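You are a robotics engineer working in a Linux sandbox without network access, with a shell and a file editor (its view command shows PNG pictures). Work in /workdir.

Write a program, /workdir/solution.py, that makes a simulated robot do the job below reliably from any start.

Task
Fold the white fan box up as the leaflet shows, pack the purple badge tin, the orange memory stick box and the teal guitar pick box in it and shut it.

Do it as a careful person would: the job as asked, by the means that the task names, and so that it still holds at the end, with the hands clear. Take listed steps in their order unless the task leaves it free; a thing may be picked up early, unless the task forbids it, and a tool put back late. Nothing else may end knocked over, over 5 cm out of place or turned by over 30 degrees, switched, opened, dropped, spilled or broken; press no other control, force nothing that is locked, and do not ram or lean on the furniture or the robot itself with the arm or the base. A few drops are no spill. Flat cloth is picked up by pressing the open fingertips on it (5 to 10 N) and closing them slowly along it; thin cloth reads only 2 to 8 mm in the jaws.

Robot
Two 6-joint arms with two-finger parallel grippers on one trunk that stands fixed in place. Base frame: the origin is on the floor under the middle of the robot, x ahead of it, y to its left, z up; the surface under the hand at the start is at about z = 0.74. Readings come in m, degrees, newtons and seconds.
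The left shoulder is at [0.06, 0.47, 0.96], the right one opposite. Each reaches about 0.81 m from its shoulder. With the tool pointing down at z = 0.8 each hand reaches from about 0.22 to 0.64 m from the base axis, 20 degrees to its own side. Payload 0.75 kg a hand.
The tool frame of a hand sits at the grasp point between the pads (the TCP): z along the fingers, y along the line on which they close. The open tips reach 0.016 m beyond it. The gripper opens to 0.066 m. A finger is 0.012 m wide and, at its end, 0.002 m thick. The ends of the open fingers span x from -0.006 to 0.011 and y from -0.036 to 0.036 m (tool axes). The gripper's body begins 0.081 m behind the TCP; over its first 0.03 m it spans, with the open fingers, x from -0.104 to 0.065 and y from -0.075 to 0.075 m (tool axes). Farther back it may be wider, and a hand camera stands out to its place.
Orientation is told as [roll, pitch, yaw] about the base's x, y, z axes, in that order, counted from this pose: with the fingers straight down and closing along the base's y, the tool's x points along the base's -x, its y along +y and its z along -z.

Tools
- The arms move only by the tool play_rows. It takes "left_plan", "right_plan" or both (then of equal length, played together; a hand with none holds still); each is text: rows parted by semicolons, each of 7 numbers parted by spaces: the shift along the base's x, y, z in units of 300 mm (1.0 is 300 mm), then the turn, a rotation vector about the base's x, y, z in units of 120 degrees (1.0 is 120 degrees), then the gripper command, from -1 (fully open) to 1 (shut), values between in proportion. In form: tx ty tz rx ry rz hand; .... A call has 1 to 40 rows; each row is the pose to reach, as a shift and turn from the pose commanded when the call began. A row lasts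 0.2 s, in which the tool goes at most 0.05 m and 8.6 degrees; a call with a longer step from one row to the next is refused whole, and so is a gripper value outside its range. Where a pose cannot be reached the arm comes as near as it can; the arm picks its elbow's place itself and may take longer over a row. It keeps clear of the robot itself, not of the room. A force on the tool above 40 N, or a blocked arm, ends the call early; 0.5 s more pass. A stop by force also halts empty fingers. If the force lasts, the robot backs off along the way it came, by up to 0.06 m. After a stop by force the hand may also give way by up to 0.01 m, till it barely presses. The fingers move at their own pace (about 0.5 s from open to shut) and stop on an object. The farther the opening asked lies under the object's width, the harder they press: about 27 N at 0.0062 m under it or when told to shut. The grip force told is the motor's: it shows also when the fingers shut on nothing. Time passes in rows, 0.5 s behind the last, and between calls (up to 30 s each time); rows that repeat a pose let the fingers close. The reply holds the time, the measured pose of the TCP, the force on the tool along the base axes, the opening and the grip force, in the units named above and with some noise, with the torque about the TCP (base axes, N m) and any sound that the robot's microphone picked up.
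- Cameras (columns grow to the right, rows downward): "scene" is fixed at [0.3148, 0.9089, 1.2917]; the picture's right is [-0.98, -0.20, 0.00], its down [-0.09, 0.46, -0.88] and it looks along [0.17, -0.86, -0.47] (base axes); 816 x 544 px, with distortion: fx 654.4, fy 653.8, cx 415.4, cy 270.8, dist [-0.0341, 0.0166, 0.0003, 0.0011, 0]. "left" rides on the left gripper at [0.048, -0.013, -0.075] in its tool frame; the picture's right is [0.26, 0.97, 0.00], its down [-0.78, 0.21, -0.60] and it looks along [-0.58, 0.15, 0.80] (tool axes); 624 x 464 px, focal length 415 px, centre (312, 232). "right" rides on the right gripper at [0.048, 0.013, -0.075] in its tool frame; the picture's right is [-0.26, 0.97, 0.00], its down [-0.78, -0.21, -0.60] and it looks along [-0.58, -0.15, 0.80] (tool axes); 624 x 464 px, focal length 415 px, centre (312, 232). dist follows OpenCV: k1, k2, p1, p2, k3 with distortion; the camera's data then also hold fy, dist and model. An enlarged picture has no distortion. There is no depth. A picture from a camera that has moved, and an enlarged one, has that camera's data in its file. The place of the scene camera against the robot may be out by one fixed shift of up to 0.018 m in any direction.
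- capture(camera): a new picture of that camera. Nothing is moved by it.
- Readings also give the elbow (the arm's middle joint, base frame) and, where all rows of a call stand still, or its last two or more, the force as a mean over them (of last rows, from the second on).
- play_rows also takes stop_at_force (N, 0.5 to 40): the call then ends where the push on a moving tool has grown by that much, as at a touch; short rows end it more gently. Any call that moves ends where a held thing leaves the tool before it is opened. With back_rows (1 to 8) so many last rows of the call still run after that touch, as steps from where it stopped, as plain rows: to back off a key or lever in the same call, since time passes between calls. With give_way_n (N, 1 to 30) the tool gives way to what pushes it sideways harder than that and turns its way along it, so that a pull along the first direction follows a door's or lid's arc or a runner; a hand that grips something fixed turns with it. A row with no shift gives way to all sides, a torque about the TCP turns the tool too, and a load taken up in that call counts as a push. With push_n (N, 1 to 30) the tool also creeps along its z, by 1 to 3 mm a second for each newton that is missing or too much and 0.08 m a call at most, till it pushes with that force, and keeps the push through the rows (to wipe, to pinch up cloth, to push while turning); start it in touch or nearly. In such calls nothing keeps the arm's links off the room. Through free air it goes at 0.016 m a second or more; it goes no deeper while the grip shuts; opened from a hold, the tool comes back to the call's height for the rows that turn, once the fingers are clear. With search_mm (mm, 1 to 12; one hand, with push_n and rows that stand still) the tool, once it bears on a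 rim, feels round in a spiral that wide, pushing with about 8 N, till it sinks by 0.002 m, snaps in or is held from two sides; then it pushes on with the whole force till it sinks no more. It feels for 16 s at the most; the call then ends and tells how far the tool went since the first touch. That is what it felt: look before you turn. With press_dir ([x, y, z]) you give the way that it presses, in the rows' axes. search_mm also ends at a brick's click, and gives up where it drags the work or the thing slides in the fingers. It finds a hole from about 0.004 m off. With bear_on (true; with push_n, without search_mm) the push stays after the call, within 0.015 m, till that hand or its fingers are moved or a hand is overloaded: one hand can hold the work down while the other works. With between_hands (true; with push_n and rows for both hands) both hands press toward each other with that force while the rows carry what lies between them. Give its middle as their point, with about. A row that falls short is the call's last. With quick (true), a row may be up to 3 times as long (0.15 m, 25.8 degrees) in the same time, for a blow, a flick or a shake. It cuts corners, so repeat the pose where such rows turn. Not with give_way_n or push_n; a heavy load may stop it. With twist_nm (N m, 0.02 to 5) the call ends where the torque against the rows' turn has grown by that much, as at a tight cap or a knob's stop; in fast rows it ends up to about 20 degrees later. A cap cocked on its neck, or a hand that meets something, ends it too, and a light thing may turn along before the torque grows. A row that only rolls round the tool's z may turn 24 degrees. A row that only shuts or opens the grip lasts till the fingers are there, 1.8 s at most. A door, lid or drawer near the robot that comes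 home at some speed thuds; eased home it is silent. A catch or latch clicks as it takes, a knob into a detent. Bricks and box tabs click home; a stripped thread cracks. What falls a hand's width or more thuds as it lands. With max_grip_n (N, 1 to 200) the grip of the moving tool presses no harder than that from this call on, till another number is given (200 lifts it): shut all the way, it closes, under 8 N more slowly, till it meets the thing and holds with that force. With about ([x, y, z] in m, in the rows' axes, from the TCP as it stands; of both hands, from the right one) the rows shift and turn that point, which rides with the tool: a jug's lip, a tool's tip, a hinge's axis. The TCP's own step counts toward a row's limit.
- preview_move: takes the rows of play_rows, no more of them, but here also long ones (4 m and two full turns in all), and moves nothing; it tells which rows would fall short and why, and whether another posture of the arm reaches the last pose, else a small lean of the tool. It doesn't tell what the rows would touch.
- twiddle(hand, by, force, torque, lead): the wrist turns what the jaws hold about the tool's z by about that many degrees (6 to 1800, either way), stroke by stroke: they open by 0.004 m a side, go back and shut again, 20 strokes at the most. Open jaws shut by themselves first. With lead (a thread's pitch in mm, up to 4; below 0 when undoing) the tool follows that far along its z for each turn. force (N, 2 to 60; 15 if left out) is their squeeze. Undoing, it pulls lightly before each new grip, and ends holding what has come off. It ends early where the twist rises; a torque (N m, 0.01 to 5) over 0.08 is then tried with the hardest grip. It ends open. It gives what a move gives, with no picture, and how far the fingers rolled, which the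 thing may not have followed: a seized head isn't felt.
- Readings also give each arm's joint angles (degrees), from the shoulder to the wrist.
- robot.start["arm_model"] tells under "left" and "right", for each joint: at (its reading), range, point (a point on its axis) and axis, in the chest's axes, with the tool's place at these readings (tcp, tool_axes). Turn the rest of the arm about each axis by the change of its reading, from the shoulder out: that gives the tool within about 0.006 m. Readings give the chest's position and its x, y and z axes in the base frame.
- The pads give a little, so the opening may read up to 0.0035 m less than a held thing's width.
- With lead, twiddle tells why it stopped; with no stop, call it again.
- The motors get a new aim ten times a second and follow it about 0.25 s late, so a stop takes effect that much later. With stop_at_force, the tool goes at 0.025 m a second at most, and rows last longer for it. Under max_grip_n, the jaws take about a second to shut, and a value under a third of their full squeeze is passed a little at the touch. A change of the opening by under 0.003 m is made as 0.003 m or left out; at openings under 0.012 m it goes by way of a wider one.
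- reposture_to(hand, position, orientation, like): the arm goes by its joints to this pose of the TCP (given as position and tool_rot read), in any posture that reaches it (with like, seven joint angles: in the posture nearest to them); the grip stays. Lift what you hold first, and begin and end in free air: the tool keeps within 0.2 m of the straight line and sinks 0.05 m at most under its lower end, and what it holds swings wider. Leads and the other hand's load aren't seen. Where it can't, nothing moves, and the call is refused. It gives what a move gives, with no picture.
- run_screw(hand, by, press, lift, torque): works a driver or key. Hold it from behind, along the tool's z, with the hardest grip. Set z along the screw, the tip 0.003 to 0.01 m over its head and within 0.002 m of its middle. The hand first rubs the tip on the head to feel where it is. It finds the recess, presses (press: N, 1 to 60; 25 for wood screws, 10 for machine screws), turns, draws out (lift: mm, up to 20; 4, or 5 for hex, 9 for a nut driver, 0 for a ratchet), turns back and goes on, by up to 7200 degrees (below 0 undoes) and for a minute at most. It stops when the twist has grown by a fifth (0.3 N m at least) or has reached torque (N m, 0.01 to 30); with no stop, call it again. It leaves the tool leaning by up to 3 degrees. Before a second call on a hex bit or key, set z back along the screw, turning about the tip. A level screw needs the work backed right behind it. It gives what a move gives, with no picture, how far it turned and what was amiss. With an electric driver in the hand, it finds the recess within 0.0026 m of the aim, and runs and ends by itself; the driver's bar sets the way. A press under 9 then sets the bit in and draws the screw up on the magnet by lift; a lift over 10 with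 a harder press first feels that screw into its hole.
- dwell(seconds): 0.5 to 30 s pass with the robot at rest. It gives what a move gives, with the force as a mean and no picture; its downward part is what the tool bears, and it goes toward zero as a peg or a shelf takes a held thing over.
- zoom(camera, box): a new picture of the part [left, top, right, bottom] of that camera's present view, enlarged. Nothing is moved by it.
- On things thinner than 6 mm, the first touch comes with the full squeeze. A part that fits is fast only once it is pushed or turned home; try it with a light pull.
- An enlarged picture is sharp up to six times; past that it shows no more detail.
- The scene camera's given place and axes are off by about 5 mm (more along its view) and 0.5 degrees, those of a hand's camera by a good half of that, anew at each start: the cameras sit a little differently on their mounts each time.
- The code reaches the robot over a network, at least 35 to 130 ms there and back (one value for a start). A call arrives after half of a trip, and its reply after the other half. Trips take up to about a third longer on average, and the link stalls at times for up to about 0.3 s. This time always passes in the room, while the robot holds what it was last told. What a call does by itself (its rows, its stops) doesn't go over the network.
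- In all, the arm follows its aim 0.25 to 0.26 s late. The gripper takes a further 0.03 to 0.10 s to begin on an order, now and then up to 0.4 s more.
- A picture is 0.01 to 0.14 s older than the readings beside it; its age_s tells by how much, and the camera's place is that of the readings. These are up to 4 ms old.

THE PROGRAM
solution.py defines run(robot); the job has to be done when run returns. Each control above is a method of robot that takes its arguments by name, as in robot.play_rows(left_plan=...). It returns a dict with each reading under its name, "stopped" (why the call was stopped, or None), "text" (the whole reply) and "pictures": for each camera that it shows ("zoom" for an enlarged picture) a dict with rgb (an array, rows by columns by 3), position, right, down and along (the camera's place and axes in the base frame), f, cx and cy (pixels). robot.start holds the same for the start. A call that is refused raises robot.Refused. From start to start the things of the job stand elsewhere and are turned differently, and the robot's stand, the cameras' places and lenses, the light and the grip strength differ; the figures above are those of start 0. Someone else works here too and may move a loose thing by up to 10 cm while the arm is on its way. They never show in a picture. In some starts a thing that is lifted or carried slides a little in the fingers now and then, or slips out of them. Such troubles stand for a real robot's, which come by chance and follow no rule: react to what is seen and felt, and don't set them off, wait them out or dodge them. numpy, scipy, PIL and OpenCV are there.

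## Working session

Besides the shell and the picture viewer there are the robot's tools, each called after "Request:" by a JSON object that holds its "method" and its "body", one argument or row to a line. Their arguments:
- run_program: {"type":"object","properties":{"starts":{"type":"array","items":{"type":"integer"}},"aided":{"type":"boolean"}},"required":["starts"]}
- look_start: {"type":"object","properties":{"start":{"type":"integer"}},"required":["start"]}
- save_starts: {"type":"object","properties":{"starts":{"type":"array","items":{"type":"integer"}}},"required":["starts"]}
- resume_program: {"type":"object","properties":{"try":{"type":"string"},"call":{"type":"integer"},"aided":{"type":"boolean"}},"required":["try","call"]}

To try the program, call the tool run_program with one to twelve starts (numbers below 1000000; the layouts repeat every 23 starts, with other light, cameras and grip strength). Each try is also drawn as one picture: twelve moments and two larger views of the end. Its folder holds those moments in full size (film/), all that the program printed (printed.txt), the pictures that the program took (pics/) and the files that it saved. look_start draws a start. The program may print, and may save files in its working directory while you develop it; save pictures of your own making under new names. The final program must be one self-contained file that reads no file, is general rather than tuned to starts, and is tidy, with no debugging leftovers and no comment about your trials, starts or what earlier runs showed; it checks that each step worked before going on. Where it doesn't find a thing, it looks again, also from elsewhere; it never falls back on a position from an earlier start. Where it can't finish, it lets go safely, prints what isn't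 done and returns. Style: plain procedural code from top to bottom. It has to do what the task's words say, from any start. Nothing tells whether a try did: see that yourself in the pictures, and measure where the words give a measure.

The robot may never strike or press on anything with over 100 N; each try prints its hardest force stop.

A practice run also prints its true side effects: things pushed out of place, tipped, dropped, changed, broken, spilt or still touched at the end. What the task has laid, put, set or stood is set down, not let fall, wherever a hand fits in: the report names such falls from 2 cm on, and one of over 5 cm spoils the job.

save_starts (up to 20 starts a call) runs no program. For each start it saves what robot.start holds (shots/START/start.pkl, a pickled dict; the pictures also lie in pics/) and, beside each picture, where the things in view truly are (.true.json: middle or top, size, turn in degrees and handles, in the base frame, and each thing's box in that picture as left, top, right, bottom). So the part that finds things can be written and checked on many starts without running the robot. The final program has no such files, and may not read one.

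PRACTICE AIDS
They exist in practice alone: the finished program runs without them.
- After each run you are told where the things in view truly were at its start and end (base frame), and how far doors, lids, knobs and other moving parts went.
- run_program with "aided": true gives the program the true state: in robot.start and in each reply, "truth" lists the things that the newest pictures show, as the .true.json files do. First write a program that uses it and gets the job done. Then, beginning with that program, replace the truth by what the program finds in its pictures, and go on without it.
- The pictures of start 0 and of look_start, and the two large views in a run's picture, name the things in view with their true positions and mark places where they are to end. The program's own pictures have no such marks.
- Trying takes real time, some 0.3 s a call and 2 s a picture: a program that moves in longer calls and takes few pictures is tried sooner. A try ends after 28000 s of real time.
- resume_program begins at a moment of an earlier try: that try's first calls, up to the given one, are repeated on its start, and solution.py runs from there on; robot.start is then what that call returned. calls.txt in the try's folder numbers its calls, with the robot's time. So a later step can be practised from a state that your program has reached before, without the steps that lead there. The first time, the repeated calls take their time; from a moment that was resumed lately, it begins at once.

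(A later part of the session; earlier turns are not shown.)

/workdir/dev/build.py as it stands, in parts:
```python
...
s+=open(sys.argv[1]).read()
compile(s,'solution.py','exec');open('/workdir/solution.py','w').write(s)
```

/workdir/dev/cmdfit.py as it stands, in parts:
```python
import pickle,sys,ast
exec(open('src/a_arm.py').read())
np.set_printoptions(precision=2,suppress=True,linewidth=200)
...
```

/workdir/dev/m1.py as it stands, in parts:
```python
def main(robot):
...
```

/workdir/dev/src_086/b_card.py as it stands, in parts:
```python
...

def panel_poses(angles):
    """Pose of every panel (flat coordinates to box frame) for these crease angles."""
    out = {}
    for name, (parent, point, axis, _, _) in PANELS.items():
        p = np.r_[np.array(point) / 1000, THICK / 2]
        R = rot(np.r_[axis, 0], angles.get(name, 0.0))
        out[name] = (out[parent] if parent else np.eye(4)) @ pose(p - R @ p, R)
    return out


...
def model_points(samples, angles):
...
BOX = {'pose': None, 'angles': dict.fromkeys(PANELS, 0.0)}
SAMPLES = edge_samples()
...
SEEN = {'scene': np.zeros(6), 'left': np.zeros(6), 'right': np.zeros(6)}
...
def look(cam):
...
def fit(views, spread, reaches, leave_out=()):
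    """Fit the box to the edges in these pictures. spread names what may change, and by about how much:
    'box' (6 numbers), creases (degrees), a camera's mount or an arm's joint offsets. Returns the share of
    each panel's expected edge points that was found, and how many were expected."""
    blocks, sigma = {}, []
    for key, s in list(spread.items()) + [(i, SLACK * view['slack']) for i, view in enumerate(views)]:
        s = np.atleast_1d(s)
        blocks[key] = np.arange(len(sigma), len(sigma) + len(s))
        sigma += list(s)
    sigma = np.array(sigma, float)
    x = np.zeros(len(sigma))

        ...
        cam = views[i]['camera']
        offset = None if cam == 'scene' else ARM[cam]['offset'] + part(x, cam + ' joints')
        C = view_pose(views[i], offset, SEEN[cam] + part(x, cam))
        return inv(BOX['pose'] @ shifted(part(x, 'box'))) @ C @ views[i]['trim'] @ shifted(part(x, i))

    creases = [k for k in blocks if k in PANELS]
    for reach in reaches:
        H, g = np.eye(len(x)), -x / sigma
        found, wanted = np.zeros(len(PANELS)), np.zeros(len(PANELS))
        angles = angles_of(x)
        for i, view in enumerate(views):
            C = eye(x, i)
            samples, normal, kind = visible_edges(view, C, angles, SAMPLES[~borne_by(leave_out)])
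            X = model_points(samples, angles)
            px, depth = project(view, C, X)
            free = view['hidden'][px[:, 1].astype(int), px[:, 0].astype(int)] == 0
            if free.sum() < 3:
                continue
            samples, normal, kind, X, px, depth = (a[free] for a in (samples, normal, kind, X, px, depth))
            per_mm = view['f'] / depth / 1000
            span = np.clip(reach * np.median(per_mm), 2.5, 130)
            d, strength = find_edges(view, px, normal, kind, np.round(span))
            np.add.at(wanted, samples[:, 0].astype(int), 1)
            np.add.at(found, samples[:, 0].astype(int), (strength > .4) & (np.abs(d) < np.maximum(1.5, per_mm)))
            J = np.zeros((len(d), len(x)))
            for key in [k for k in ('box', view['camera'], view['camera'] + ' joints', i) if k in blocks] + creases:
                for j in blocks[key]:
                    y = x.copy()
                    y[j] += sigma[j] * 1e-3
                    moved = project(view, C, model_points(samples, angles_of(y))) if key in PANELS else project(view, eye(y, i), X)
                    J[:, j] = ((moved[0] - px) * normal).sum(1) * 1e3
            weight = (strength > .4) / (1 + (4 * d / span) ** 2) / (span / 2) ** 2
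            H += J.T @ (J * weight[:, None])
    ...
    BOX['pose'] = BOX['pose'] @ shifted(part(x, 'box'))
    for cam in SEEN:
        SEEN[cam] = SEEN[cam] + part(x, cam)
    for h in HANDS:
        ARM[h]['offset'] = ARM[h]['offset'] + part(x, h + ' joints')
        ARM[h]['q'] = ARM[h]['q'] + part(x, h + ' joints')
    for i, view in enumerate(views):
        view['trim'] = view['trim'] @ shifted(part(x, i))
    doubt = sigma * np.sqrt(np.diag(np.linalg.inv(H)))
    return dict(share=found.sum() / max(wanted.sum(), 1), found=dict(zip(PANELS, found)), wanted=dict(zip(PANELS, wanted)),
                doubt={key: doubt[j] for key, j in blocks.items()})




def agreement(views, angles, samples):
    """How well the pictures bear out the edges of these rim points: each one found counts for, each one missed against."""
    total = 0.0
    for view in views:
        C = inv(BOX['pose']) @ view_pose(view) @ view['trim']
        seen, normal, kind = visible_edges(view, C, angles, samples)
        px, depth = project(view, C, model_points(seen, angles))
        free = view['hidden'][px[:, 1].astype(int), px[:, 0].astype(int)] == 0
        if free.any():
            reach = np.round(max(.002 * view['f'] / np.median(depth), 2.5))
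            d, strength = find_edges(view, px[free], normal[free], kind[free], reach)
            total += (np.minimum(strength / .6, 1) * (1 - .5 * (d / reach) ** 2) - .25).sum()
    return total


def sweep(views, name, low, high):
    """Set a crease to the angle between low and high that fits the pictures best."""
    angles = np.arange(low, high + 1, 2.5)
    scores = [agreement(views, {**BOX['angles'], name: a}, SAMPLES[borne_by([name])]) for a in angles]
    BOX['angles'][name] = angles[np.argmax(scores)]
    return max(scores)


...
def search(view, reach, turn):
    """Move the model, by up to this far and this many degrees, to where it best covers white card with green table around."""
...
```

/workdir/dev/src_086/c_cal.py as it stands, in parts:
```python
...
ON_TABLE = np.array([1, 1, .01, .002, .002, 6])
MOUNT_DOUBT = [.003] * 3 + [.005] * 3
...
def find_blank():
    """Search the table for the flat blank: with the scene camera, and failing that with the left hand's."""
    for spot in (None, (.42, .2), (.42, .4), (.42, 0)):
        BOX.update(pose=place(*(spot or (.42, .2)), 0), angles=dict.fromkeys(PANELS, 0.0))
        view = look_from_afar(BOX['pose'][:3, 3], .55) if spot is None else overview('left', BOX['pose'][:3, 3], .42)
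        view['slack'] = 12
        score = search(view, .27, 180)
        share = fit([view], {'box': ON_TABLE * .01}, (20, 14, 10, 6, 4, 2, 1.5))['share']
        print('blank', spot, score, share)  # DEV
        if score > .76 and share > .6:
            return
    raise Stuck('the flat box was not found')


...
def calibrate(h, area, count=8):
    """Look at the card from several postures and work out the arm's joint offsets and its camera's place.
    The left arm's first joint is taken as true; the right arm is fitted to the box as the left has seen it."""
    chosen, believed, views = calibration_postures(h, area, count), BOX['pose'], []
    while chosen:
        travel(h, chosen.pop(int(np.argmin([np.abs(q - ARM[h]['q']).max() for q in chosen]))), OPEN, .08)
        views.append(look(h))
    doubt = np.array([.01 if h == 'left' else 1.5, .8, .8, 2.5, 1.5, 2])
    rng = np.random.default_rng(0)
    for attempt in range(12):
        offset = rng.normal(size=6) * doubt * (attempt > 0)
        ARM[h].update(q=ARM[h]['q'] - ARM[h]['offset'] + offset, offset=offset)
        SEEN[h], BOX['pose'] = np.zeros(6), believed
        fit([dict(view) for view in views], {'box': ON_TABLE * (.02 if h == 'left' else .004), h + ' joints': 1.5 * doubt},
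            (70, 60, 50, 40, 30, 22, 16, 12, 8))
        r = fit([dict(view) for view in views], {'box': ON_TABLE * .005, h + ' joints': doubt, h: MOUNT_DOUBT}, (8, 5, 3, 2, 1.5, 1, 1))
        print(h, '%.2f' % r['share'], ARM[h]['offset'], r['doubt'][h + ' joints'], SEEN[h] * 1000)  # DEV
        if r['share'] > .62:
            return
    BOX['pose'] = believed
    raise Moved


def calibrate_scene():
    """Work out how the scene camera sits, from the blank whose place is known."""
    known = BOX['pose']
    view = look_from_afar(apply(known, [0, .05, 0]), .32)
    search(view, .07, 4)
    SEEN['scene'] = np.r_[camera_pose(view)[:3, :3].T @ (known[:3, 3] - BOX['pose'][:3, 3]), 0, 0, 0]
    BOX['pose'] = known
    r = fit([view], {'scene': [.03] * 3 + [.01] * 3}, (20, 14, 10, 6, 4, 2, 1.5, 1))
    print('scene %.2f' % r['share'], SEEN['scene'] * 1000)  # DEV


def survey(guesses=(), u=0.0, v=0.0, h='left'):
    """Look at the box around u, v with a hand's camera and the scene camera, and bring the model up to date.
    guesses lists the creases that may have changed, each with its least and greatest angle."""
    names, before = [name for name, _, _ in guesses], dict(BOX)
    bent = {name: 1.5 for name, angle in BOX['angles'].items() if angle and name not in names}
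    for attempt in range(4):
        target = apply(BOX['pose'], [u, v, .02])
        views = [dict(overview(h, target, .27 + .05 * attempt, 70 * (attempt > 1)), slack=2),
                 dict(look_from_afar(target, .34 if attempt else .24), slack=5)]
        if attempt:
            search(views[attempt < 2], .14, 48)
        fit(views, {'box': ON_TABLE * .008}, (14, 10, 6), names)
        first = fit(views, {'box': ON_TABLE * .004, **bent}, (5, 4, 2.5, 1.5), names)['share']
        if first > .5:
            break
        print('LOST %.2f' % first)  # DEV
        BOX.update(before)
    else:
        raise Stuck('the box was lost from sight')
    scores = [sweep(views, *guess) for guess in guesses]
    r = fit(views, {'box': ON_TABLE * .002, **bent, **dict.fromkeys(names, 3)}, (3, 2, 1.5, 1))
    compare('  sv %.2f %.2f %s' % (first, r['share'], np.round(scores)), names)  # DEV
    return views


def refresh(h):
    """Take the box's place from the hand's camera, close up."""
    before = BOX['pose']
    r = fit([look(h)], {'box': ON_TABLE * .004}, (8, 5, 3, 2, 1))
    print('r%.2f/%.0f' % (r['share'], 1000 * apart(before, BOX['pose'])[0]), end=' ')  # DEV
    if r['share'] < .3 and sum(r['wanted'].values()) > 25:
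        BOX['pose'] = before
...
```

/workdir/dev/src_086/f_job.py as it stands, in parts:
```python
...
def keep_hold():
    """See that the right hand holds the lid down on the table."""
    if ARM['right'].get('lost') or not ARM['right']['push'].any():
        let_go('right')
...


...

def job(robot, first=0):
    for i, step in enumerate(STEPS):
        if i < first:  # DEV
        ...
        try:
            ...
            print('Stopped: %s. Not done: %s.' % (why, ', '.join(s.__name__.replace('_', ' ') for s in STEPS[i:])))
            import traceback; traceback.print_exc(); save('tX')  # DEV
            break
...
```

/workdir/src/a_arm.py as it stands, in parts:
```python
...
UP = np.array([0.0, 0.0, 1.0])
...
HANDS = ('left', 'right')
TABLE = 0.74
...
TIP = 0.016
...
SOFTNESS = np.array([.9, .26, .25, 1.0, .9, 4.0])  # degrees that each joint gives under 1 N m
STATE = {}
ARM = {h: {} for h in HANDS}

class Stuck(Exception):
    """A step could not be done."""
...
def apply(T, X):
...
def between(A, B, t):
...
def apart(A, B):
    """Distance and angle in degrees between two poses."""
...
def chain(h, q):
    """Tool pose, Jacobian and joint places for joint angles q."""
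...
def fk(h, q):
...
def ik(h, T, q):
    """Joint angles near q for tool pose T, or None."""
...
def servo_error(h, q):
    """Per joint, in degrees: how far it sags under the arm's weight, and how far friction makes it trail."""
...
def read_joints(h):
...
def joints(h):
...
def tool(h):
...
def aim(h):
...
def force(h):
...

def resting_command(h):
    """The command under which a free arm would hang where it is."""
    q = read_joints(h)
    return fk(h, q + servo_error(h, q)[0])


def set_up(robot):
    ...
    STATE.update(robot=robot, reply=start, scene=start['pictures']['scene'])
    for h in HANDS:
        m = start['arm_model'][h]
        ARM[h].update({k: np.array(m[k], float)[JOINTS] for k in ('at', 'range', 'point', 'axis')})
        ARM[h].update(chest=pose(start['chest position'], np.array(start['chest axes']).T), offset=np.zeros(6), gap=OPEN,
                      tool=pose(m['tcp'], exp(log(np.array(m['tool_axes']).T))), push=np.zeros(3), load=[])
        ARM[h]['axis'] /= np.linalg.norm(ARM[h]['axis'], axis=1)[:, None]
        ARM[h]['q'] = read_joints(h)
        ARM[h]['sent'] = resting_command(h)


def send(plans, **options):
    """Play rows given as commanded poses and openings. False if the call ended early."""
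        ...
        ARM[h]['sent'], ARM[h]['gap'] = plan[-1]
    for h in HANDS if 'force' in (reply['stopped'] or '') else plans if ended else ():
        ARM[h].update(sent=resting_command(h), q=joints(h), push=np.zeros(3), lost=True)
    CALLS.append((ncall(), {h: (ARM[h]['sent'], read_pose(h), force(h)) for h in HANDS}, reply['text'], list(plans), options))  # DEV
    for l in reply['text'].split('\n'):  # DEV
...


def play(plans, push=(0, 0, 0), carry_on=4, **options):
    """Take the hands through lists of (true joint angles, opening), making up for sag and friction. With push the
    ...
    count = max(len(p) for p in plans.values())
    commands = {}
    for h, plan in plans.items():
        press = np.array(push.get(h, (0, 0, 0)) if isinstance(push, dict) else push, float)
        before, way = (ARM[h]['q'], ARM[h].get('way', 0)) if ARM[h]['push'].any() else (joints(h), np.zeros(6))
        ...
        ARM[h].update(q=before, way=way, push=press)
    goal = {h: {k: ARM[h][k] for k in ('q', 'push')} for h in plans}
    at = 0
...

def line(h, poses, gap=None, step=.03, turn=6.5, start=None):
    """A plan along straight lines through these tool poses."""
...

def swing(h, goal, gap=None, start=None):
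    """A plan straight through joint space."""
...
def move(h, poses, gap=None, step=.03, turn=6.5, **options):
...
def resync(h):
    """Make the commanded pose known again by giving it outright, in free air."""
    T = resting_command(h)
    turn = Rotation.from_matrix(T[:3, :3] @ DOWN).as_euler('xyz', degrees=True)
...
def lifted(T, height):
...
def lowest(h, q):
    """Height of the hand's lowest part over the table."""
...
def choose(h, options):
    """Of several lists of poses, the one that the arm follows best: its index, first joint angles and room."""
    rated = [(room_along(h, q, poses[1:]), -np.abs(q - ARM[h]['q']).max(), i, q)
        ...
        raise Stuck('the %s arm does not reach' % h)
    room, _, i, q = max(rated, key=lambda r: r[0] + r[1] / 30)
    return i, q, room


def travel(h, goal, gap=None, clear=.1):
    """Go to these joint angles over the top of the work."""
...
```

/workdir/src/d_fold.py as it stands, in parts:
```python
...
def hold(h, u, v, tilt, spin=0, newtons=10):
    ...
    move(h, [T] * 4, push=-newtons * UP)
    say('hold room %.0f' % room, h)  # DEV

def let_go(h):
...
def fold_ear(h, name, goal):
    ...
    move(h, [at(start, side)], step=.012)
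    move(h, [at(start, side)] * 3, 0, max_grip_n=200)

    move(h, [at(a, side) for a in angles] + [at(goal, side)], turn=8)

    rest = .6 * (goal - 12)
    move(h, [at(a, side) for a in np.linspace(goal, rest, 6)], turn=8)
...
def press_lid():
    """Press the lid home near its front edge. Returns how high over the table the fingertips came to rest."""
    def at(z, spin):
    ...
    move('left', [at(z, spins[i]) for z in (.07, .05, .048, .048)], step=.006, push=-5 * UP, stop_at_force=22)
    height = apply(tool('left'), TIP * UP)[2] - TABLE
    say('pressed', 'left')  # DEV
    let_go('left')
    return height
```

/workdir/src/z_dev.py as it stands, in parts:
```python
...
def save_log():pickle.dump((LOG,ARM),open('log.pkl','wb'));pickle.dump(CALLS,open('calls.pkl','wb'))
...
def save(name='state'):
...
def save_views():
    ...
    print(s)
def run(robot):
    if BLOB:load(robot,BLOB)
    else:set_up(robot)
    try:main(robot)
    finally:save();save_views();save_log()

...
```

```bash
cd /workdir && python3 - <<'E'
p='src/a_arm.py';s=open(p).read()
s=s.replace('''def resting_command(h):
    """The command under which a free arm would hang where it is."""
    q = read_joints(h)
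    return fk(h, q + servo_error(h, q)[0])
''','''def felt_command(h):
    """The command under which the arm would be where it is and bear the load that it feels."""
    q, reply = read_joints(h), STATE['reply']
    torques = chain(h, q)[1].T @ np.r_[reply[h + '_ft_force'], reply[h + '_wrist_torque']]
    return fk(h, q + servo_error(h, q)[0] - FELT_SOFTNESS * torques)
''')
s=s.replace("STATE = {}\n","FELT_SOFTNESS = np.array([.65, .28, .21, .73, .25, 2.3])  # the same, under 1 N m of the force reading\nSTATE = {}\n")
s=s.replace("ARM[h]['sent'] = resting_command(h)","ARM[h]['sent'] = felt_command(h)").replace("    T = resting_command(h)","    T = felt_command(h)")
s=s.replace('''    for h in HANDS if 'force' in (reply['stopped'] or '') else plans if ended else ():
        ARM[h].update(sent=resting_command(h), q=joints(h), push=np.zeros(3), lost=True)
''','''    for h in HANDS:
        # A stop or an overload makes the robot drop the commands of both hands.
        if reply['stopped'] or (ended and h in plans) or apart(felt_command(h), ARM[h]['sent'])[0] > .022:
            if not ended: print('SILENT', h, (1000 * (felt_command(h) - ARM[h]['sent'])[:3, 3]).round())  # DEV
            ARM[h].update(sent=felt_command(h), q=joints(h), push=np.zeros(3), lost=True)
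''')
s=s.replace("""    commands = {}
    for h, plan in plans.items():
        press""","""    commands = {h: [(ARM[h]['sent'], ARM[h]['gap'])] * count for h in HANDS}
    for h, plan in plans.items():
        press""")
a=s.index("    goal = {h: {k: ARM[h][k] for k in ('q', 'push')} for h in plans}");b=s.index("def line(")
s=s[:a]+'''    goal = {h: {k: ARM[h][k] for k in ('q', 'push')} for h in HANDS}
    at, moving = 0, list(plans)
    while at < count:
        rows, steps = {h: [] for h in moving}, []
        for i in range(at, count):
            last = {h: rows[h][-1][0] if rows[h] else ARM[h]['sent'] for h in moving}
            n = max(int(max(np.divide(apart(last[h], commands[h][i][0]), (.05, 8.6))) / .97) + 1 for h in moving)
            if len(steps) + n > 40:
                break
            steps += [i] * n
            for h in moving:
                rows[h] += [(between(last[h], commands[h][i][0], (k + 1) / n), commands[h][i][1]) for k in range(n)]
        if send(rows, **options):
            at = steps[-1] + 1
        elif carry_on and 'held thing left' in (STATE['reply']['stopped'] or ''):
            row = re.search(r'row (\\d+)', STATE['reply']['stopped'])
            at, carry_on = steps[min(max(int(row[1]) - 2, 0), len(steps) - 1)] if row else steps[-1], carry_on - 1
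            moving = [h for h in HANDS if h in plans or goal[h]['push'].any()]
        else:
            return False
    for h in moving:
        ARM[h].update(goal[h])
    return True


'''+s[b:]
a=s.index("def travel(")
s=s[:a]+'''def way_over(h, goal, clear):
    """Joint angles above the hand and above the goal, between which the hand stays this high over the table."""
    for extra in (0, .04, .08, .12, .16, .2):
        ends = [ik(h, lifted(fk(h, q), max(clear + extra - lowest(h, q), 0)), q) for q in (ARM[h]['q'], goal)]
        if ends[0] is not None and ends[1] is not None and min(
                lowest(h, ends[0] + (ends[1] - ends[0]) * t) for t in np.linspace(0, 1, 12)) > clear - .015:
            return ends
    raise Stuck('the %s arm finds no way' % h)


def travel(h, goal, gap=None, clear=.1):
    """Go to these joint angles over the top of the work, and check that the hand has arrived."""
    clear = max(clear, model_points(SAMPLES, BOX['angles'])[:, 2].max() + .025)
    for higher in (0, .02, .05):
        here, there = way_over(h, goal, clear + higher)
        plan = line(h, [fk(h, here)], step=.04) + swing(h, there, gap, here)
        if ARM[h].get('lost'):
            if not play({h: plan}):
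                continue
            resync(h)
            plan = []
        arrived = play({h: plan + line(h, [fk(h, goal)], gap, start=there)})
        LOG.append((h, ARM[h]['q'], joints(h), ARM[h]['way']))  # DEV
        if arrived and apart(tool(h), aim(h))[0] < .013:
            return
        print('NOT THERE', h, '%.0f' % (1000 * apart(tool(h), aim(h))[0]))  # DEV
        ARM[h]['lost'] = True
    raise Stuck('the %s arm is blocked' % h)


'''
open(p,'w').write(s)
p='src/f_job.py';s=open(p).read()
s=s.replace("if ARM['right'].get('lost') or not ARM['right']['push'].any():","if ARM['right'].get('lost') or not ARM['right']['push'].any() or force('right')[2] < 6:")
open(p,'w').write(s)
E
for r in 087_start1 087_start4; do echo $r; grep -n -A14 "== crease_front" runs/$r/printed.txt | cut -c1-200; grep -n "ENDED\|TEXT\|LOST\|MOVED" runs/$r/printed.txt | cut -c1-150; done
```

```text
087_start1
64:== crease_front t560 box 392 383 170 sR=83 F=41 T=27 I=44
65-SAVED t4 call 332
66-r0.68/1 roll rm25 t572 sL=87 feL=90 feR=90 F=90 T=54 I=103 @[2 12] | tip [-38 -48 18] err [-0 -0 -0] F [-2 -1 6] gap 24/2N
67-shut t574 sL=88 feL=90 feR=90 F=91 T=58 I=122 @[2 12] | tip [-37 -62 19] err [0 -0 -1] F [-0 1 -0] gap 8/33N
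68-hauled t587 @[10 -9] | tip [-37 -66 19] err [-4 3 -1] F [-5 -3 8] gap 8/32N
69-r0.61/9 top rm8 gap 27 t597 @[5 -2] | tip [61 -61 51] err [0 1 3] F [2 -1 29] gap 0/26N
70-0.9 1.3 TEXT heard: click, click
71-2.0 2.1 2.2 2.4 seated True t603 T=85 I=96 @[4 -4] | tip [61 -61 49] err [1 1 0] F [3 -1 25] gap 0/26N
72-hauled t612 T=84 I=97 @[4 -1] | tip [-39 -66 20] err [0 -0 -0] F [-0 4 -3] gap 8/34N
73-  sv 0.78 0.79 []  |pe -12 1 1.9 TRUE T=82(87) I=97(93)
74-== fold_front t617 box 347 361 -111 sL=89 sR=89 feL=90 feR=90 F=89 T=82 I=97
75-SAVED t5 call 361
76-m0.6 badge [379. -83. 749.] [5. 3.] -12
77-m0.5 badge [380. -83. 749.] [6. 3.] -66
78-took badge tin t640 T=82 I=97 @[12 -1] | tip [424 176 12] err [3 -1 -3] F [-5 2 -2] gap 49/9N
6:LOST 0.37
20:r0.95/0 r0.97/1 ENDED stopped in row 13 (left hand): the force on the tool passed its limit 
31:r1.00/1 r1.00/0 ENDED stopped in row 13 (left hand): the force on the tool passed its limit 
70:0.9 1.3 TEXT heard: click, click
146:ENDED stopped in row 11 (left hand): the force on the tool changed by as muc
087_start4
68:== crease_front t604 box 403 397 172 sR=84 F=37 T=54 I=13
69-SAVED t4 call 355
70-r0.79/2 roll rm25 t616 sL=91 sR=91 feL=92 feR=92 F=91 T=98 I=57 @[-10 1] | tip [-40 -46 20] err [-3 3 2] F [-2 -1 9] gap 22/3N
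71-shut t619 sL=90 feL=90 feR=90 F=88 T=86 I=78 @[-10 1] | tip [-40 -51 21] err [-2 6 1] F [1 3 1] gap 17/24N
72-  sv 0.78 0.66 [19.] F=46 |pe 7 1 -0.2 TRUE I=38(70) T=56(37) F=50(46)
73-r0.62/3 roll rm25 t636 feL=92 feR=92 F=90 T=93 I=64 @[-9 -3] | tip [-38 -50 18] err [-1 -2 -0] F [-0 -2 8] gap 22/4N
74-shut t639 feL=90 feR=90 F=90 T=75 I=106 @[-9 -3] | tip [-37 -63 19] err [0 -2 -1] F [1 -0 -1] gap 8/28N
75-hauled t652 T=75 I=106 @[-4 8] | tip [-37 -66 19] err [-1 -0 -0] F [-4 -4 2] gap 8/28N
76-r0.75/3 top rm8 gap 22 t662 T=76 I=105 @[0 8] | tip [62 -61 50] err [1 1 1] F [6 -1 29] gap 0/21N
77-TEXT heard: click, click
78-1.3 1.4 1.5 1.5 seated True t667 T=90 I=90 @[0 8] | tip [62 -61 48] err [1 1 -0] F [6 -3 27] gap 0/21N
79-hauled t676 T=90 I=90 @[-1 7] | tip [-35 -65 20] err [-0 -0 -0] F [-1 6 -0] gap 8/28N
80-  sv 0.71 0.69 []  |pe 2 -7 0.0 TRUE I=90(93)
81-== fold_front t681 box 356 364 -111 sL=89 sR=89 feL=90 feR=90 F=89 T=89 I=90
82-SAVED t5 call 394
6:LOST 0.09
30:r0.93/1 r1.00/0 ENDED stopped in row 13 (left hand): the force on the tool passed its limit 
33:r0.90/1 r0.94/0 ENDED stopped in row 12 (left hand): the force on the tool passed its limit 
77:TEXT heard: click, click
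```

```bash
cd /workdir && sed -n 48,67p runs/087_start4/printed.txt | cut -c1-170; sed -n 50,63p runs/087_start1/printed.txt | cut -c1-170; sed -n 1,12p runs/087_start4/printed.txt | cut -c1-170;  sed -n 28,36p runs/087_start4/printed.txt | cut -c1-170
```

```text
r0.70/2   sv 0.77 0.83 [25.] feL=84 |pe 7 1 -0.6
r0.59/1   sv 0.66 0.64 [15.] feR=84 |pe 8 1 -0.1
== fold_ears t458 box 403 397 172 feR=84 beL=82 beR=83
SAVED t3 call 257
r0.71/0 r0.71/0 I 0>57 rm25 an16 (59/8) t470 T=33 I=17 @[-8 -1] | tip [-1 -104 3] err [1 1 1] F [12 -2 33] gap 54/8N
  sv 0.73 0.71 [58.] I=16 |pe 10 0 -0.0 TRUE T=12(0)
r0.71/2 r0.73/1 I 17>76 rm24 an20 (60/9) t488 T=47 I=18 @[-7 -1] | tip [-1 -101 4] err [2 -2 2] F [11 -5 29] gap 53/8N
  sv 0.74 0.69 [60.] I=24 |pe 10 1 -0.1 TRUE I=5(24) T=21(4)
r0.64/2 r0.67/0 I 29>88 rm25 an21 (58/9) t506 T=59 @[-8 -1] | tip [-2 -99 4] err [0 -1 2] F [9 -3 28] gap 47/8N
  sv 0.75 0.66 [56.] I=31 |pe 10 1 -0.1 TRUE I=6(31) T=28(6)
r0.55/2 r0.69/0 I 38>88 rm25 an27 (59/8) t522 T=74 I=17 @[-8 -1] | tip [-1 -95 3] err [1 2 -1] F [3 -2 21] gap 36/0N
  sv 0.72 0.64 [28.] I=45 |pe 10 2 -0.1 TRUE I=6(45) T=36(8)
r0.55/5 r0.47/0 strip rm24 t544 T=102 I=32 @[-8 3] | tip [-3 -108 3] err [-1 4 -0] F [9 -5 31] gap 4/28N
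  sv 0.74 0.65 [44.] T=24 |pe 9 1 -0.1 TRUE I=13(45) T=54(24)
r0.75/2 r0.75/1 F 3>53 rm25 an9 (50/4) t561 F=42 T=74 I=14 @[-7 -1] | tip [-2 -66 3] err [1 -2 -2] F [7 -6 25] gap 48/0N
  sv 0.77 0.67 [87.] F=19 |pe 9 1 -0.1 TRUE I=13(44) T=54(24)
r0.81/1 r0.89/0 F 22>68 rm24 an9 (54/9) t580 F=65 T=61 I=13 @[-8 -1] | tip [-2 -57 3] err [1 4 -0] F [10 -2 27] gap 46/7N
  sv 0.78 0.71 [46.] F=33 |pe 9 0 -0.0 TRUE I=13(44) T=54(24)
r0.94/1 r0.95/0 F 36>76 rm25 an14 (53/4) t598 F=76 T=54 I=13 @[-8 -0] | tip [-2 -54 3] err [1 4 -1] F [9 -3 24] gap 40/2N
  sv 0.77 0.70 [64.] F=40 |pe 9 0 -0.1 TRUE I=13(44) T=54(23) F=37(40)
r0.72/1 r0.71/0 I 0>54 rm25 an14 (56/9) t447 T=17 I=34 @[1 11] | tip [-1 -108 4] err [2 -0 1] F [12 -2 35] gap 52/9N
  sv 0.81 0.78 [61.] I=12 |pe -0 -11 1.3 TRUE T=4(0)
r0.67/1 r0.67/0 I 13>68 rm25 an18 (59/9) t464 T=8 I=65 @[2 12] | tip [-1 -104 4] err [2 0 0] F [10 -2 32] gap 48/8N
  sv 0.81 0.74 [83.] I=33 |pe -0 -11 1.3
r0.67/2 r0.70/1 I 36>88 rm24 an24 (51/3) t480 T=18 I=84 @[3 11] | tip [1 -94 4] err [3 5 -1] F [12 -0 28] gap 36/0N
  sv 0.81 0.75 [54.] I=40 |pe -1 -12 1.5
r0.72/1 r0.59/1 strip rm24 t500 T=58 I=81 @[3 12] | tip [-1 -116 5] err [1 -5 2] F [10 -10 35] gap 4/33N
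  sv 0.81 0.78 [120.] T=25 |pe -0 -12 1.3
r0.83/1 r0.86/1 F 3>49 rm25 an7 (57/8) t517 F=43 T=49 I=50 @[3 12] | tip [-1 -63 4] err [2 -1 1] F [9 -5 32] gap 53/8N
  sv 0.82 0.81 [155.] F=19 |pe -2 -13 1.2
r0.86/0 r0.96/0 F 23>72 rm24 an13 (59/9) t535 F=68 T=40 @[2 13] | tip [-1 -57 5] err [2 0 1] F [10 -4 30] gap 48/8N
  sv 0.79 0.79 [89.] F=33 |pe -2 -13 1.2
r0.95/1 r0.97/0 F 36>76 rm25 an18 (48/1) t552 feL=88 feR=88 F=84 @[1 13] | tip [1 -49 4] err [3 5 -1] F [13 -1 29] gap 41/0N
  sv 0.75 0.79 [132.] F=42 |pe -2 -13 1.2
blank None 0.8905789629805722 0.8828125
left 0.85 [-0.   -0.32  0.59  0.31  1.32 -0.17] [0.01 0.11 0.14 0.06 0.09 0.31] [-2.02 -3.33 -2.64 -1.4   1.09  1.05]
scene 0.84 [-11.27   7.49  -9.63  -1.33   1.02  -3.93]
== get_ready t62 box 446 179 -59 
SAVED t1 call 23
LOST 0.09
  sv 0.87 0.87 []  |pe -3 -7 0.3
brought 2.5 t78 box 415 388 -66 
  sv 0.89 0.88 []  |pe -3 -8 -0.4
brought 2.5 t89 box 417 417 -66 
r1.00/2 nudge t107 @[80 -14] | tip [143 169 7] err [1 -0 -1] F [-1 -1 3] gap 66/0N
  sv 0.86 0.86 []  |pe 3 -8 -0.5
r0.86/1 r0.93/0 sR 39>126 rm25 an25 (49/4) t248 sR=137 feL=-12 feR=-4 beL=-12 beR=-4 @[-3 7] | tip [61 1 4] err [-1 -2 -0] F [4 -12 27] gap 17/7N
  sv 0.65 0.64 [99.] sR=71 |pe 3 -8 -0.5 TRUE feL=-12(0) beL=-12(0)
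r0.93/1 r1.00/0 ENDED stopped in row 13 (left hand): the force on the tool passed its limit 
sR 71>165 rm24 an42 (49/0) t266 sR=144 feL=-12 feR=-16 beL=-12 beR=-16 @[-1 9] | tip [56 0 9] err [0 0 0] F [1 -4 10] gap 15/4N
  sv 0.70 0.66 [108.] sR=79 |pe 4 -7 -0.6 TRUE feL=-12(0) beL=-12(0)
r0.90/1 r0.94/0 ENDED stopped in row 12 (left hand): the force on the tool passed its limit 
sR 79>165 rm24 an42 (48/0) t286 sR=140 feL=-12 feR=-13 beL=-12 beR=-14 @[-0 8] | tip [51 0 5] err [0 0 0] F [2 -1 3] gap 24/1N
  sv 0.73 0.57 [59.] sR=82 |pe 4 -7 -0.7 TRUE feR=-8(0) feL=-12(0) beR=-8(0) beL=-12(0)
r0.79/1 r0.77/0 sR 82>165 rm23 an42 (47/0) t306 sR=150 feL=-12 feR=-32 beL=-12 beR=-33 @[-2 8] | tip [54 2 8] err [9 -1 5] F [8 -12 31] gap 12/12N
```

```bash
cd /workdir && python3 - <<'E'
import re
p='src/a_arm.py';s=open(p).read()
s=s.replace('''its index, first joint angles and room."""''','''its index and first joint angles."""''')
s=s.replace("""    room, _, i, q = max(rated, key=lambda r: r[0] + r[1] / 30)
    return i, q, room
""","""    STATE['room'] = max(rated, key=lambda r: r[0] + r[1] / 30)[0]  # DEV
    return max(rated, key=lambda r: r[0] + r[1] / 30)[2:]
""")
s=s.rstrip('\n')+'\n\n\n'
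open(p,'w').write(s)
p='src/d_fold.py';s=open(p).read()
s=re.sub(r'^(    )(i|_), q, (room|_) = choose\((.*)\n( {20,})',lambda m:'%s%s, q = choose(%s\n%s'%(m[1],m[2],m[4],m[5][len(m[3])+2:]),s,flags=re.M)
s=re.sub(r'(i|_), q, (room|_) = choose',r'\1, q = choose',s)
s=re.sub(r"^(.*)\broom\b(.*# DEV)$",lambda m:m[0] if 'hold room' in m[0] else m[1]+"STATE['room']"+m[2],s,flags=re.M).replace("'hold room %.0f' % room","'hold rm%.0f' % STATE['room']")
s=s.replace("max_grip_n=200)\n\n    move(h, [at(a, side) for a in angles] + [at(goal, side)], turn=8)\n\n","max_grip_n=200)\n    move(h, [at(a, side) for a in angles] + [at(goal, side)], turn=8)\n")
s=s.replace('''    """Press the lid home near its front edge. Returns how high over the table the fingertips came to rest."""''','''    """Press the lid home near its front edge."""''').replace("    height = apply(tool('left'), TIP * UP)[2] - TABLE\n","").replace("    let_go('left')\n    return height","    let_go('left')")
open(p,'w').write(s.rstrip('\n')+'\n\n\n')
p='src/b_card.py';s=open(p).read()
a=s.index("DIM = ");b=s.index("def panel_poses")
s=s[:a]+'''

def make_panels():
    """name: (parent, hinge point, hinge axis, outline, indices of the outline's creased sides)"""
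    def both(points):
        return points + [(-u, v) for u, v in points[::-1]]
    panels = {
        'floor': (None, (0, 0), (1, 0), both([(86.5, -69), (86.5, 69)]), (0, 1, 2, 3)),
        'front': ('floor', (0, -69), (-1, 0), both([(86.9, -114), (86.9, -69)]), (1, 3)),
        'top': ('front', (0, -114), (-1, 0), both([(83.9, -121), (83.9, -114)]), (1, 3)),
        'inner': ('top', (0, -121), (-1, 0), both([(81, -164.3), (83.9, -121)]), (1,)),
        'back': ('floor', (0, 69), (1, 0), both([(86.9, 69), (86.9, 114.2)]), (1, 3)),
        'lid': ('back', (0, 114.2), (1, 0), both([(82.8, 114.2), (82.8, 242.3)]), (0, 1, 2, 3)),
        'tuck': ('lid', (0, 242.3), (1, 0), both([(77.4, 242.3), (65.7, 278.7)]), (3,))}
    side = [(86.5, -66.4), (131.7, -66.4), (131.7, 66.4), (86.5, 66.4)]
    front_ear = [(89.5, -124.6), (119.8, -124.6), (129.8, -104.2), (129.8, -65.8), (89.5, -65.8)]
    back_ear = [(89.5, 118.1), (119.8, 118.1), (129.8, 98), (129.8, 65.8), (89.5, 65.8)]
    wing = [(82.8, 119.9), (91.8, 122.4), (103.8, 133.2), (119.2, 159.7), (119.2, 221), (82.8, 235.1)]
    for name, s in (('L', -1), ('R', 1)):
        panels['side' + name] = ('floor', (s * 86.5, 0), (0, -s), [(s * u, v) for u, v in side], (0, 2, 3))
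        panels['front_ear' + name] = ('side' + name, (0, -65.8), (-1, 0), [(s * u, v) for u, v in front_ear], (3,))
        panels['back_ear' + name] = ('side' + name, (0, 65.8), (1, 0), [(s * u, v) for u, v in back_ear], (3,))
        panels['wing' + name] = ('lid', (s * 82.3, 0), (0, -s), [(s * u, v) for u, v in wing], (5,))
    return panels


PANELS = make_panels()


'''+s[b:]
s=s.replace("""Returns the share of
    each panel's expected edge points that was found, and how many were expected.""","""Returns the share of
    the expected edge points that was found, and how many were expected.""")
s=s.replace("found, wanted = np.zeros(len(PANELS)), np.zeros(len(PANELS))","found = wanted = 0")
s=s.replace("""            np.add.at(wanted, samples[:, 0].astype(int), 1)
            np.add.at(found, samples[:, 0].astype(int), (strength > .4) & (np.abs(d) < np.maximum(1.5, per_mm)))
""","""            wanted += len(samples)
            found += ((strength > .4) & (np.abs(d) < np.maximum(1.5, per_mm))).sum()
""")
a=s.index("    doubt = sigma * np.sqrt");b=s.index("def agreement")
s=s[:a]+"    return found / max(wanted, 1), wanted\n\n\n"+s[b:]
open(p,'w').write(s.rstrip('\n')+'\n\n\n')
p='src/c_cal.py';s=open(p).read()
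s=s.replace("(20, 14, 10, 6, 4, 2, 1.5))['share']","(20, 14, 10, 6, 4, 2, 1.5))[0]").replace("names)['share']","names)[0]")
s=s.replace("        r = fit([dict(view) for view in views], {'box': ON_TABLE * .005, h + ' joints': doubt, h: MOUNT_DOUBT}, (8, 5, 3, 2, 1.5, 1, 1))","        share, _ = fit([dict(view) for view in views], {'box': ON_TABLE * .005, h + ' joints': doubt, h: MOUNT_DOUBT}, (8, 5, 3, 2, 1.5, 1, 1))")
s=s.replace("print(h, '%.2f' % r['share'], ARM[h]['offset'], r['doubt'][h + ' joints'], SEEN[h] * 1000)","print(h, '%.2f' % share, ARM[h]['offset'], SEEN[h] * 1000)").replace("if r['share'] > .62","if share > .62")
s=s.replace("    r = fit([view], {'scene': [.03] * 3 + [.01] * 3}, (20, 14, 10, 6, 4, 2, 1.5, 1))\n    print('scene %.2f' % r['share']","    share, _ = fit([view], {'scene': [.03] * 3 + [.01] * 3}, (20, 14, 10, 6, 4, 2, 1.5, 1))  # DEV+\n    print('scene %.2f' % share")
s=s.replace("    r = fit(views, {'box': ON_TABLE * .002, **bent, **dict.fromkeys(names, 3)}, (3, 2, 1.5, 1))","    share, _ = fit(views, {'box': ON_TABLE * .002, **bent, **dict.fromkeys(names, 3)}, (3, 2, 1.5, 1))  # DEV+").replace("(first, r['share'], np.round(scores))","(first, share, np.round(scores))")
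s=s.replace("    scores = [sweep(views, *guess) for guess in guesses]\n","    scores = []  # DEV\n    for guess in guesses:\n        sweep(views, *guess)\n        scores.append(STATE['score'])  # DEV\n")
s=s.replace("    r = fit([look(h)], {'box': ON_TABLE * .004}, (8, 5, 3, 2, 1))","    share, expected = fit([look(h)], {'box': ON_TABLE * .004}, (8, 5, 3, 2, 1))").replace("% (r['share'], 1000","% (share, 1000").replace("if r['share'] < .3 and sum(r['wanted'].values()) > 25","if share < .3 and expected > 25")
open(p,'w').write(s.rstrip('\n')+'\n\n\n')
p='src/b_card.py';s=open(p).read()
s=s.replace("    return max(scores)\n","    STATE['score'] = max(scores)  # DEV\n")
open(p,'w').write(s)
for p in ('src/e_goods.py','src/f_job.py'):
    s=open(p).read();open(p,'w').write(s.rstrip('\n')+'\n\n\n')
p='src/z_dev.py';s=open(p).read()
s=s.replace("""    try:main(robot)
    finally:save();save_views();save_log()""","""    import sys,traceback
    out=sys.stdout;sys.stdout=open('log.txt','w',buffering=1)
    try:main(robot)
    except Exception:traceback.print_exc(file=sys.stdout)
    finally:
        save();save_views();save_log();sys.stdout.close();sys.stdout=out
        L=open('log.txt').read().split('\\n')[:-2]
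        print('\\n'.join(l[:170] for l in (L[-STATE['tail']:] if STATE.get('tail') else [l for l in L if l.startswith(('Stopped','The box is'))] or L[-6:])))""")
open(p,'w').write(s)
p='src/f_job.py';s=open(p).read()
s=s.replace("import traceback; traceback.print_exc(); save('tX')","import traceback, sys; traceback.print_exc(file=sys.stdout); save('tX')")
open(p,'w').write(s)
E
cat > dev/final.py <<'E'
import glob,re,sys
s=''.join(open(f).read() for f in sorted(glob.glob('/workdir/src/[a-y]*.py')))
out=[]
for l in s.split('\n'):
    if l.endswith('# DEV'):continue
    if l.endswith('  # DEV+'):l=re.sub(r'^(\s*)[\w, ]+ = ',r'\1',l[:-8])
    out.append(l)
s='\n'.join(out).replace('def job(robot, first=0):\n','def run(robot):\n    set_up(robot)\n').rstrip('\n')+'\n'
s=re.sub(r'\n{4,}','\n\n\n',s)
compile(s,'solution.py','exec');open(sys.argv[1] if len(sys.argv)>1 else '/workdir/solution.py','w').write(s)
E
python3 dev/final.py /tmp/fin.py; python3 -m pyflakes /tmp/fin.py; grep -n "r\[\|'share'" src/c_cal.py; grep -n "room" src/d_fold.py | cut -c1-120 | head -20; python3 dev/build.py dev/m1.py; cat dev/dry.py | head -40
```

```text
117:    say('%s %.0f>%.0f rm%.0f an%.0f (%.0f/%.0f)' % (SHORT[name], start, steps[-1][0], STATE['room'], anchor * 1000, 
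194:    say('carried rm%.0f' % STATE['room'], h)  # DEV
204:    say('hold rm%.0f' % STATE['room'], h)  # DEV
269:    say('roll rm%.0f' % STATE['room'], h, tip())  # DEV
304:    say('top rm%.0f gap %.0f' % (STATE['room'], 1000 * body_gap(joints('left'), joints('right'))), 'right')  # DEV
339:    say('strip rm%.0f' % STATE['room'], h, tip())  # DEV
361:    say('steady rm%.0f' % STATE['room'], 'right')  # DEV
382:    say('lifted rm%.0f gap %.0f' % (STATE['room'], 1000 * body_gap(joints('left'), joints('right'))), h)  # DEV
434:    say('lid rm%.0f side %d' % (STATE['room'], side), 'left', tip())  # DEV
exec(open('/workdir/dev/lib.py').read())
class R0:start=pickle.load(open('/workdir/shots/0/start.pkl','rb'))
set_up(R0)
def play(plans,push=(0,0,0),**k):
    for h,p in plans.items():ARM[h].update(q=p[-1][0],gap=p[-1][1])
    return True
def joints(h):return ARM[h]['q']
def opening(h):return ARM[h]['gap']
def refresh(h,*a,**k):pass
def survey(*a,**k):pass
def say(*a,**k):pass
def grip(h,g,**k):ARM[h]['gap']=g
def settle(*a,**k):pass
_choose=choose
def choose(h,o):
    r=_choose(h,o);ROOMS.append(round(r[2]));return r
ROOMS=[]
python3.13: No module named pyflakes
```

```bash
cd /workdir && cat > dev/lint.py <<'E'
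import ast,sys,builtins,symtable
src=open(sys.argv[1]).read();top=symtable.symtable(src,'x','exec')
G={s.get_name() for s in top.get_symbols() if s.is_assigned() or s.is_imported() or s.is_namespace()}
used=set()
def walk(t):
    for s in t.get_symbols():
        n=s.get_name()
        if (s.is_global() or t is top) and s.is_referenced():
            used.add(n)
            if n not in G and not hasattr(builtins,n):print('undefined',n,'in',t.get_name())
    for c in t.get_children():walk(c)
walk(top)
print('unused globals',G-used-{'run'})
for f in ast.walk(ast.parse(src)):
    if isinstance(f,ast.FunctionDef):
        st={n.id for n in ast.walk(f) if isinstance(n,ast.Name) and isinstance(n.ctx,ast.Store)}|{a.arg for a in f.args.args}
        ld={n.id for n in ast.walk(f) if isinstance(n,ast.Name) and isinstance(n.ctx,ast.Load)}
        if st-ld-{'_'}:print('unused in',f.name,st-ld-{'_'})
print(len(src.split('\n')),'lines; longest',max(map(len,src.split('\n'))))
E
python3 dev/lint.py /tmp/fin.py; python3 dev/lint.py solution.py | grep undefined
```

```text
unused globals set()
1813 lines; longest 179
```

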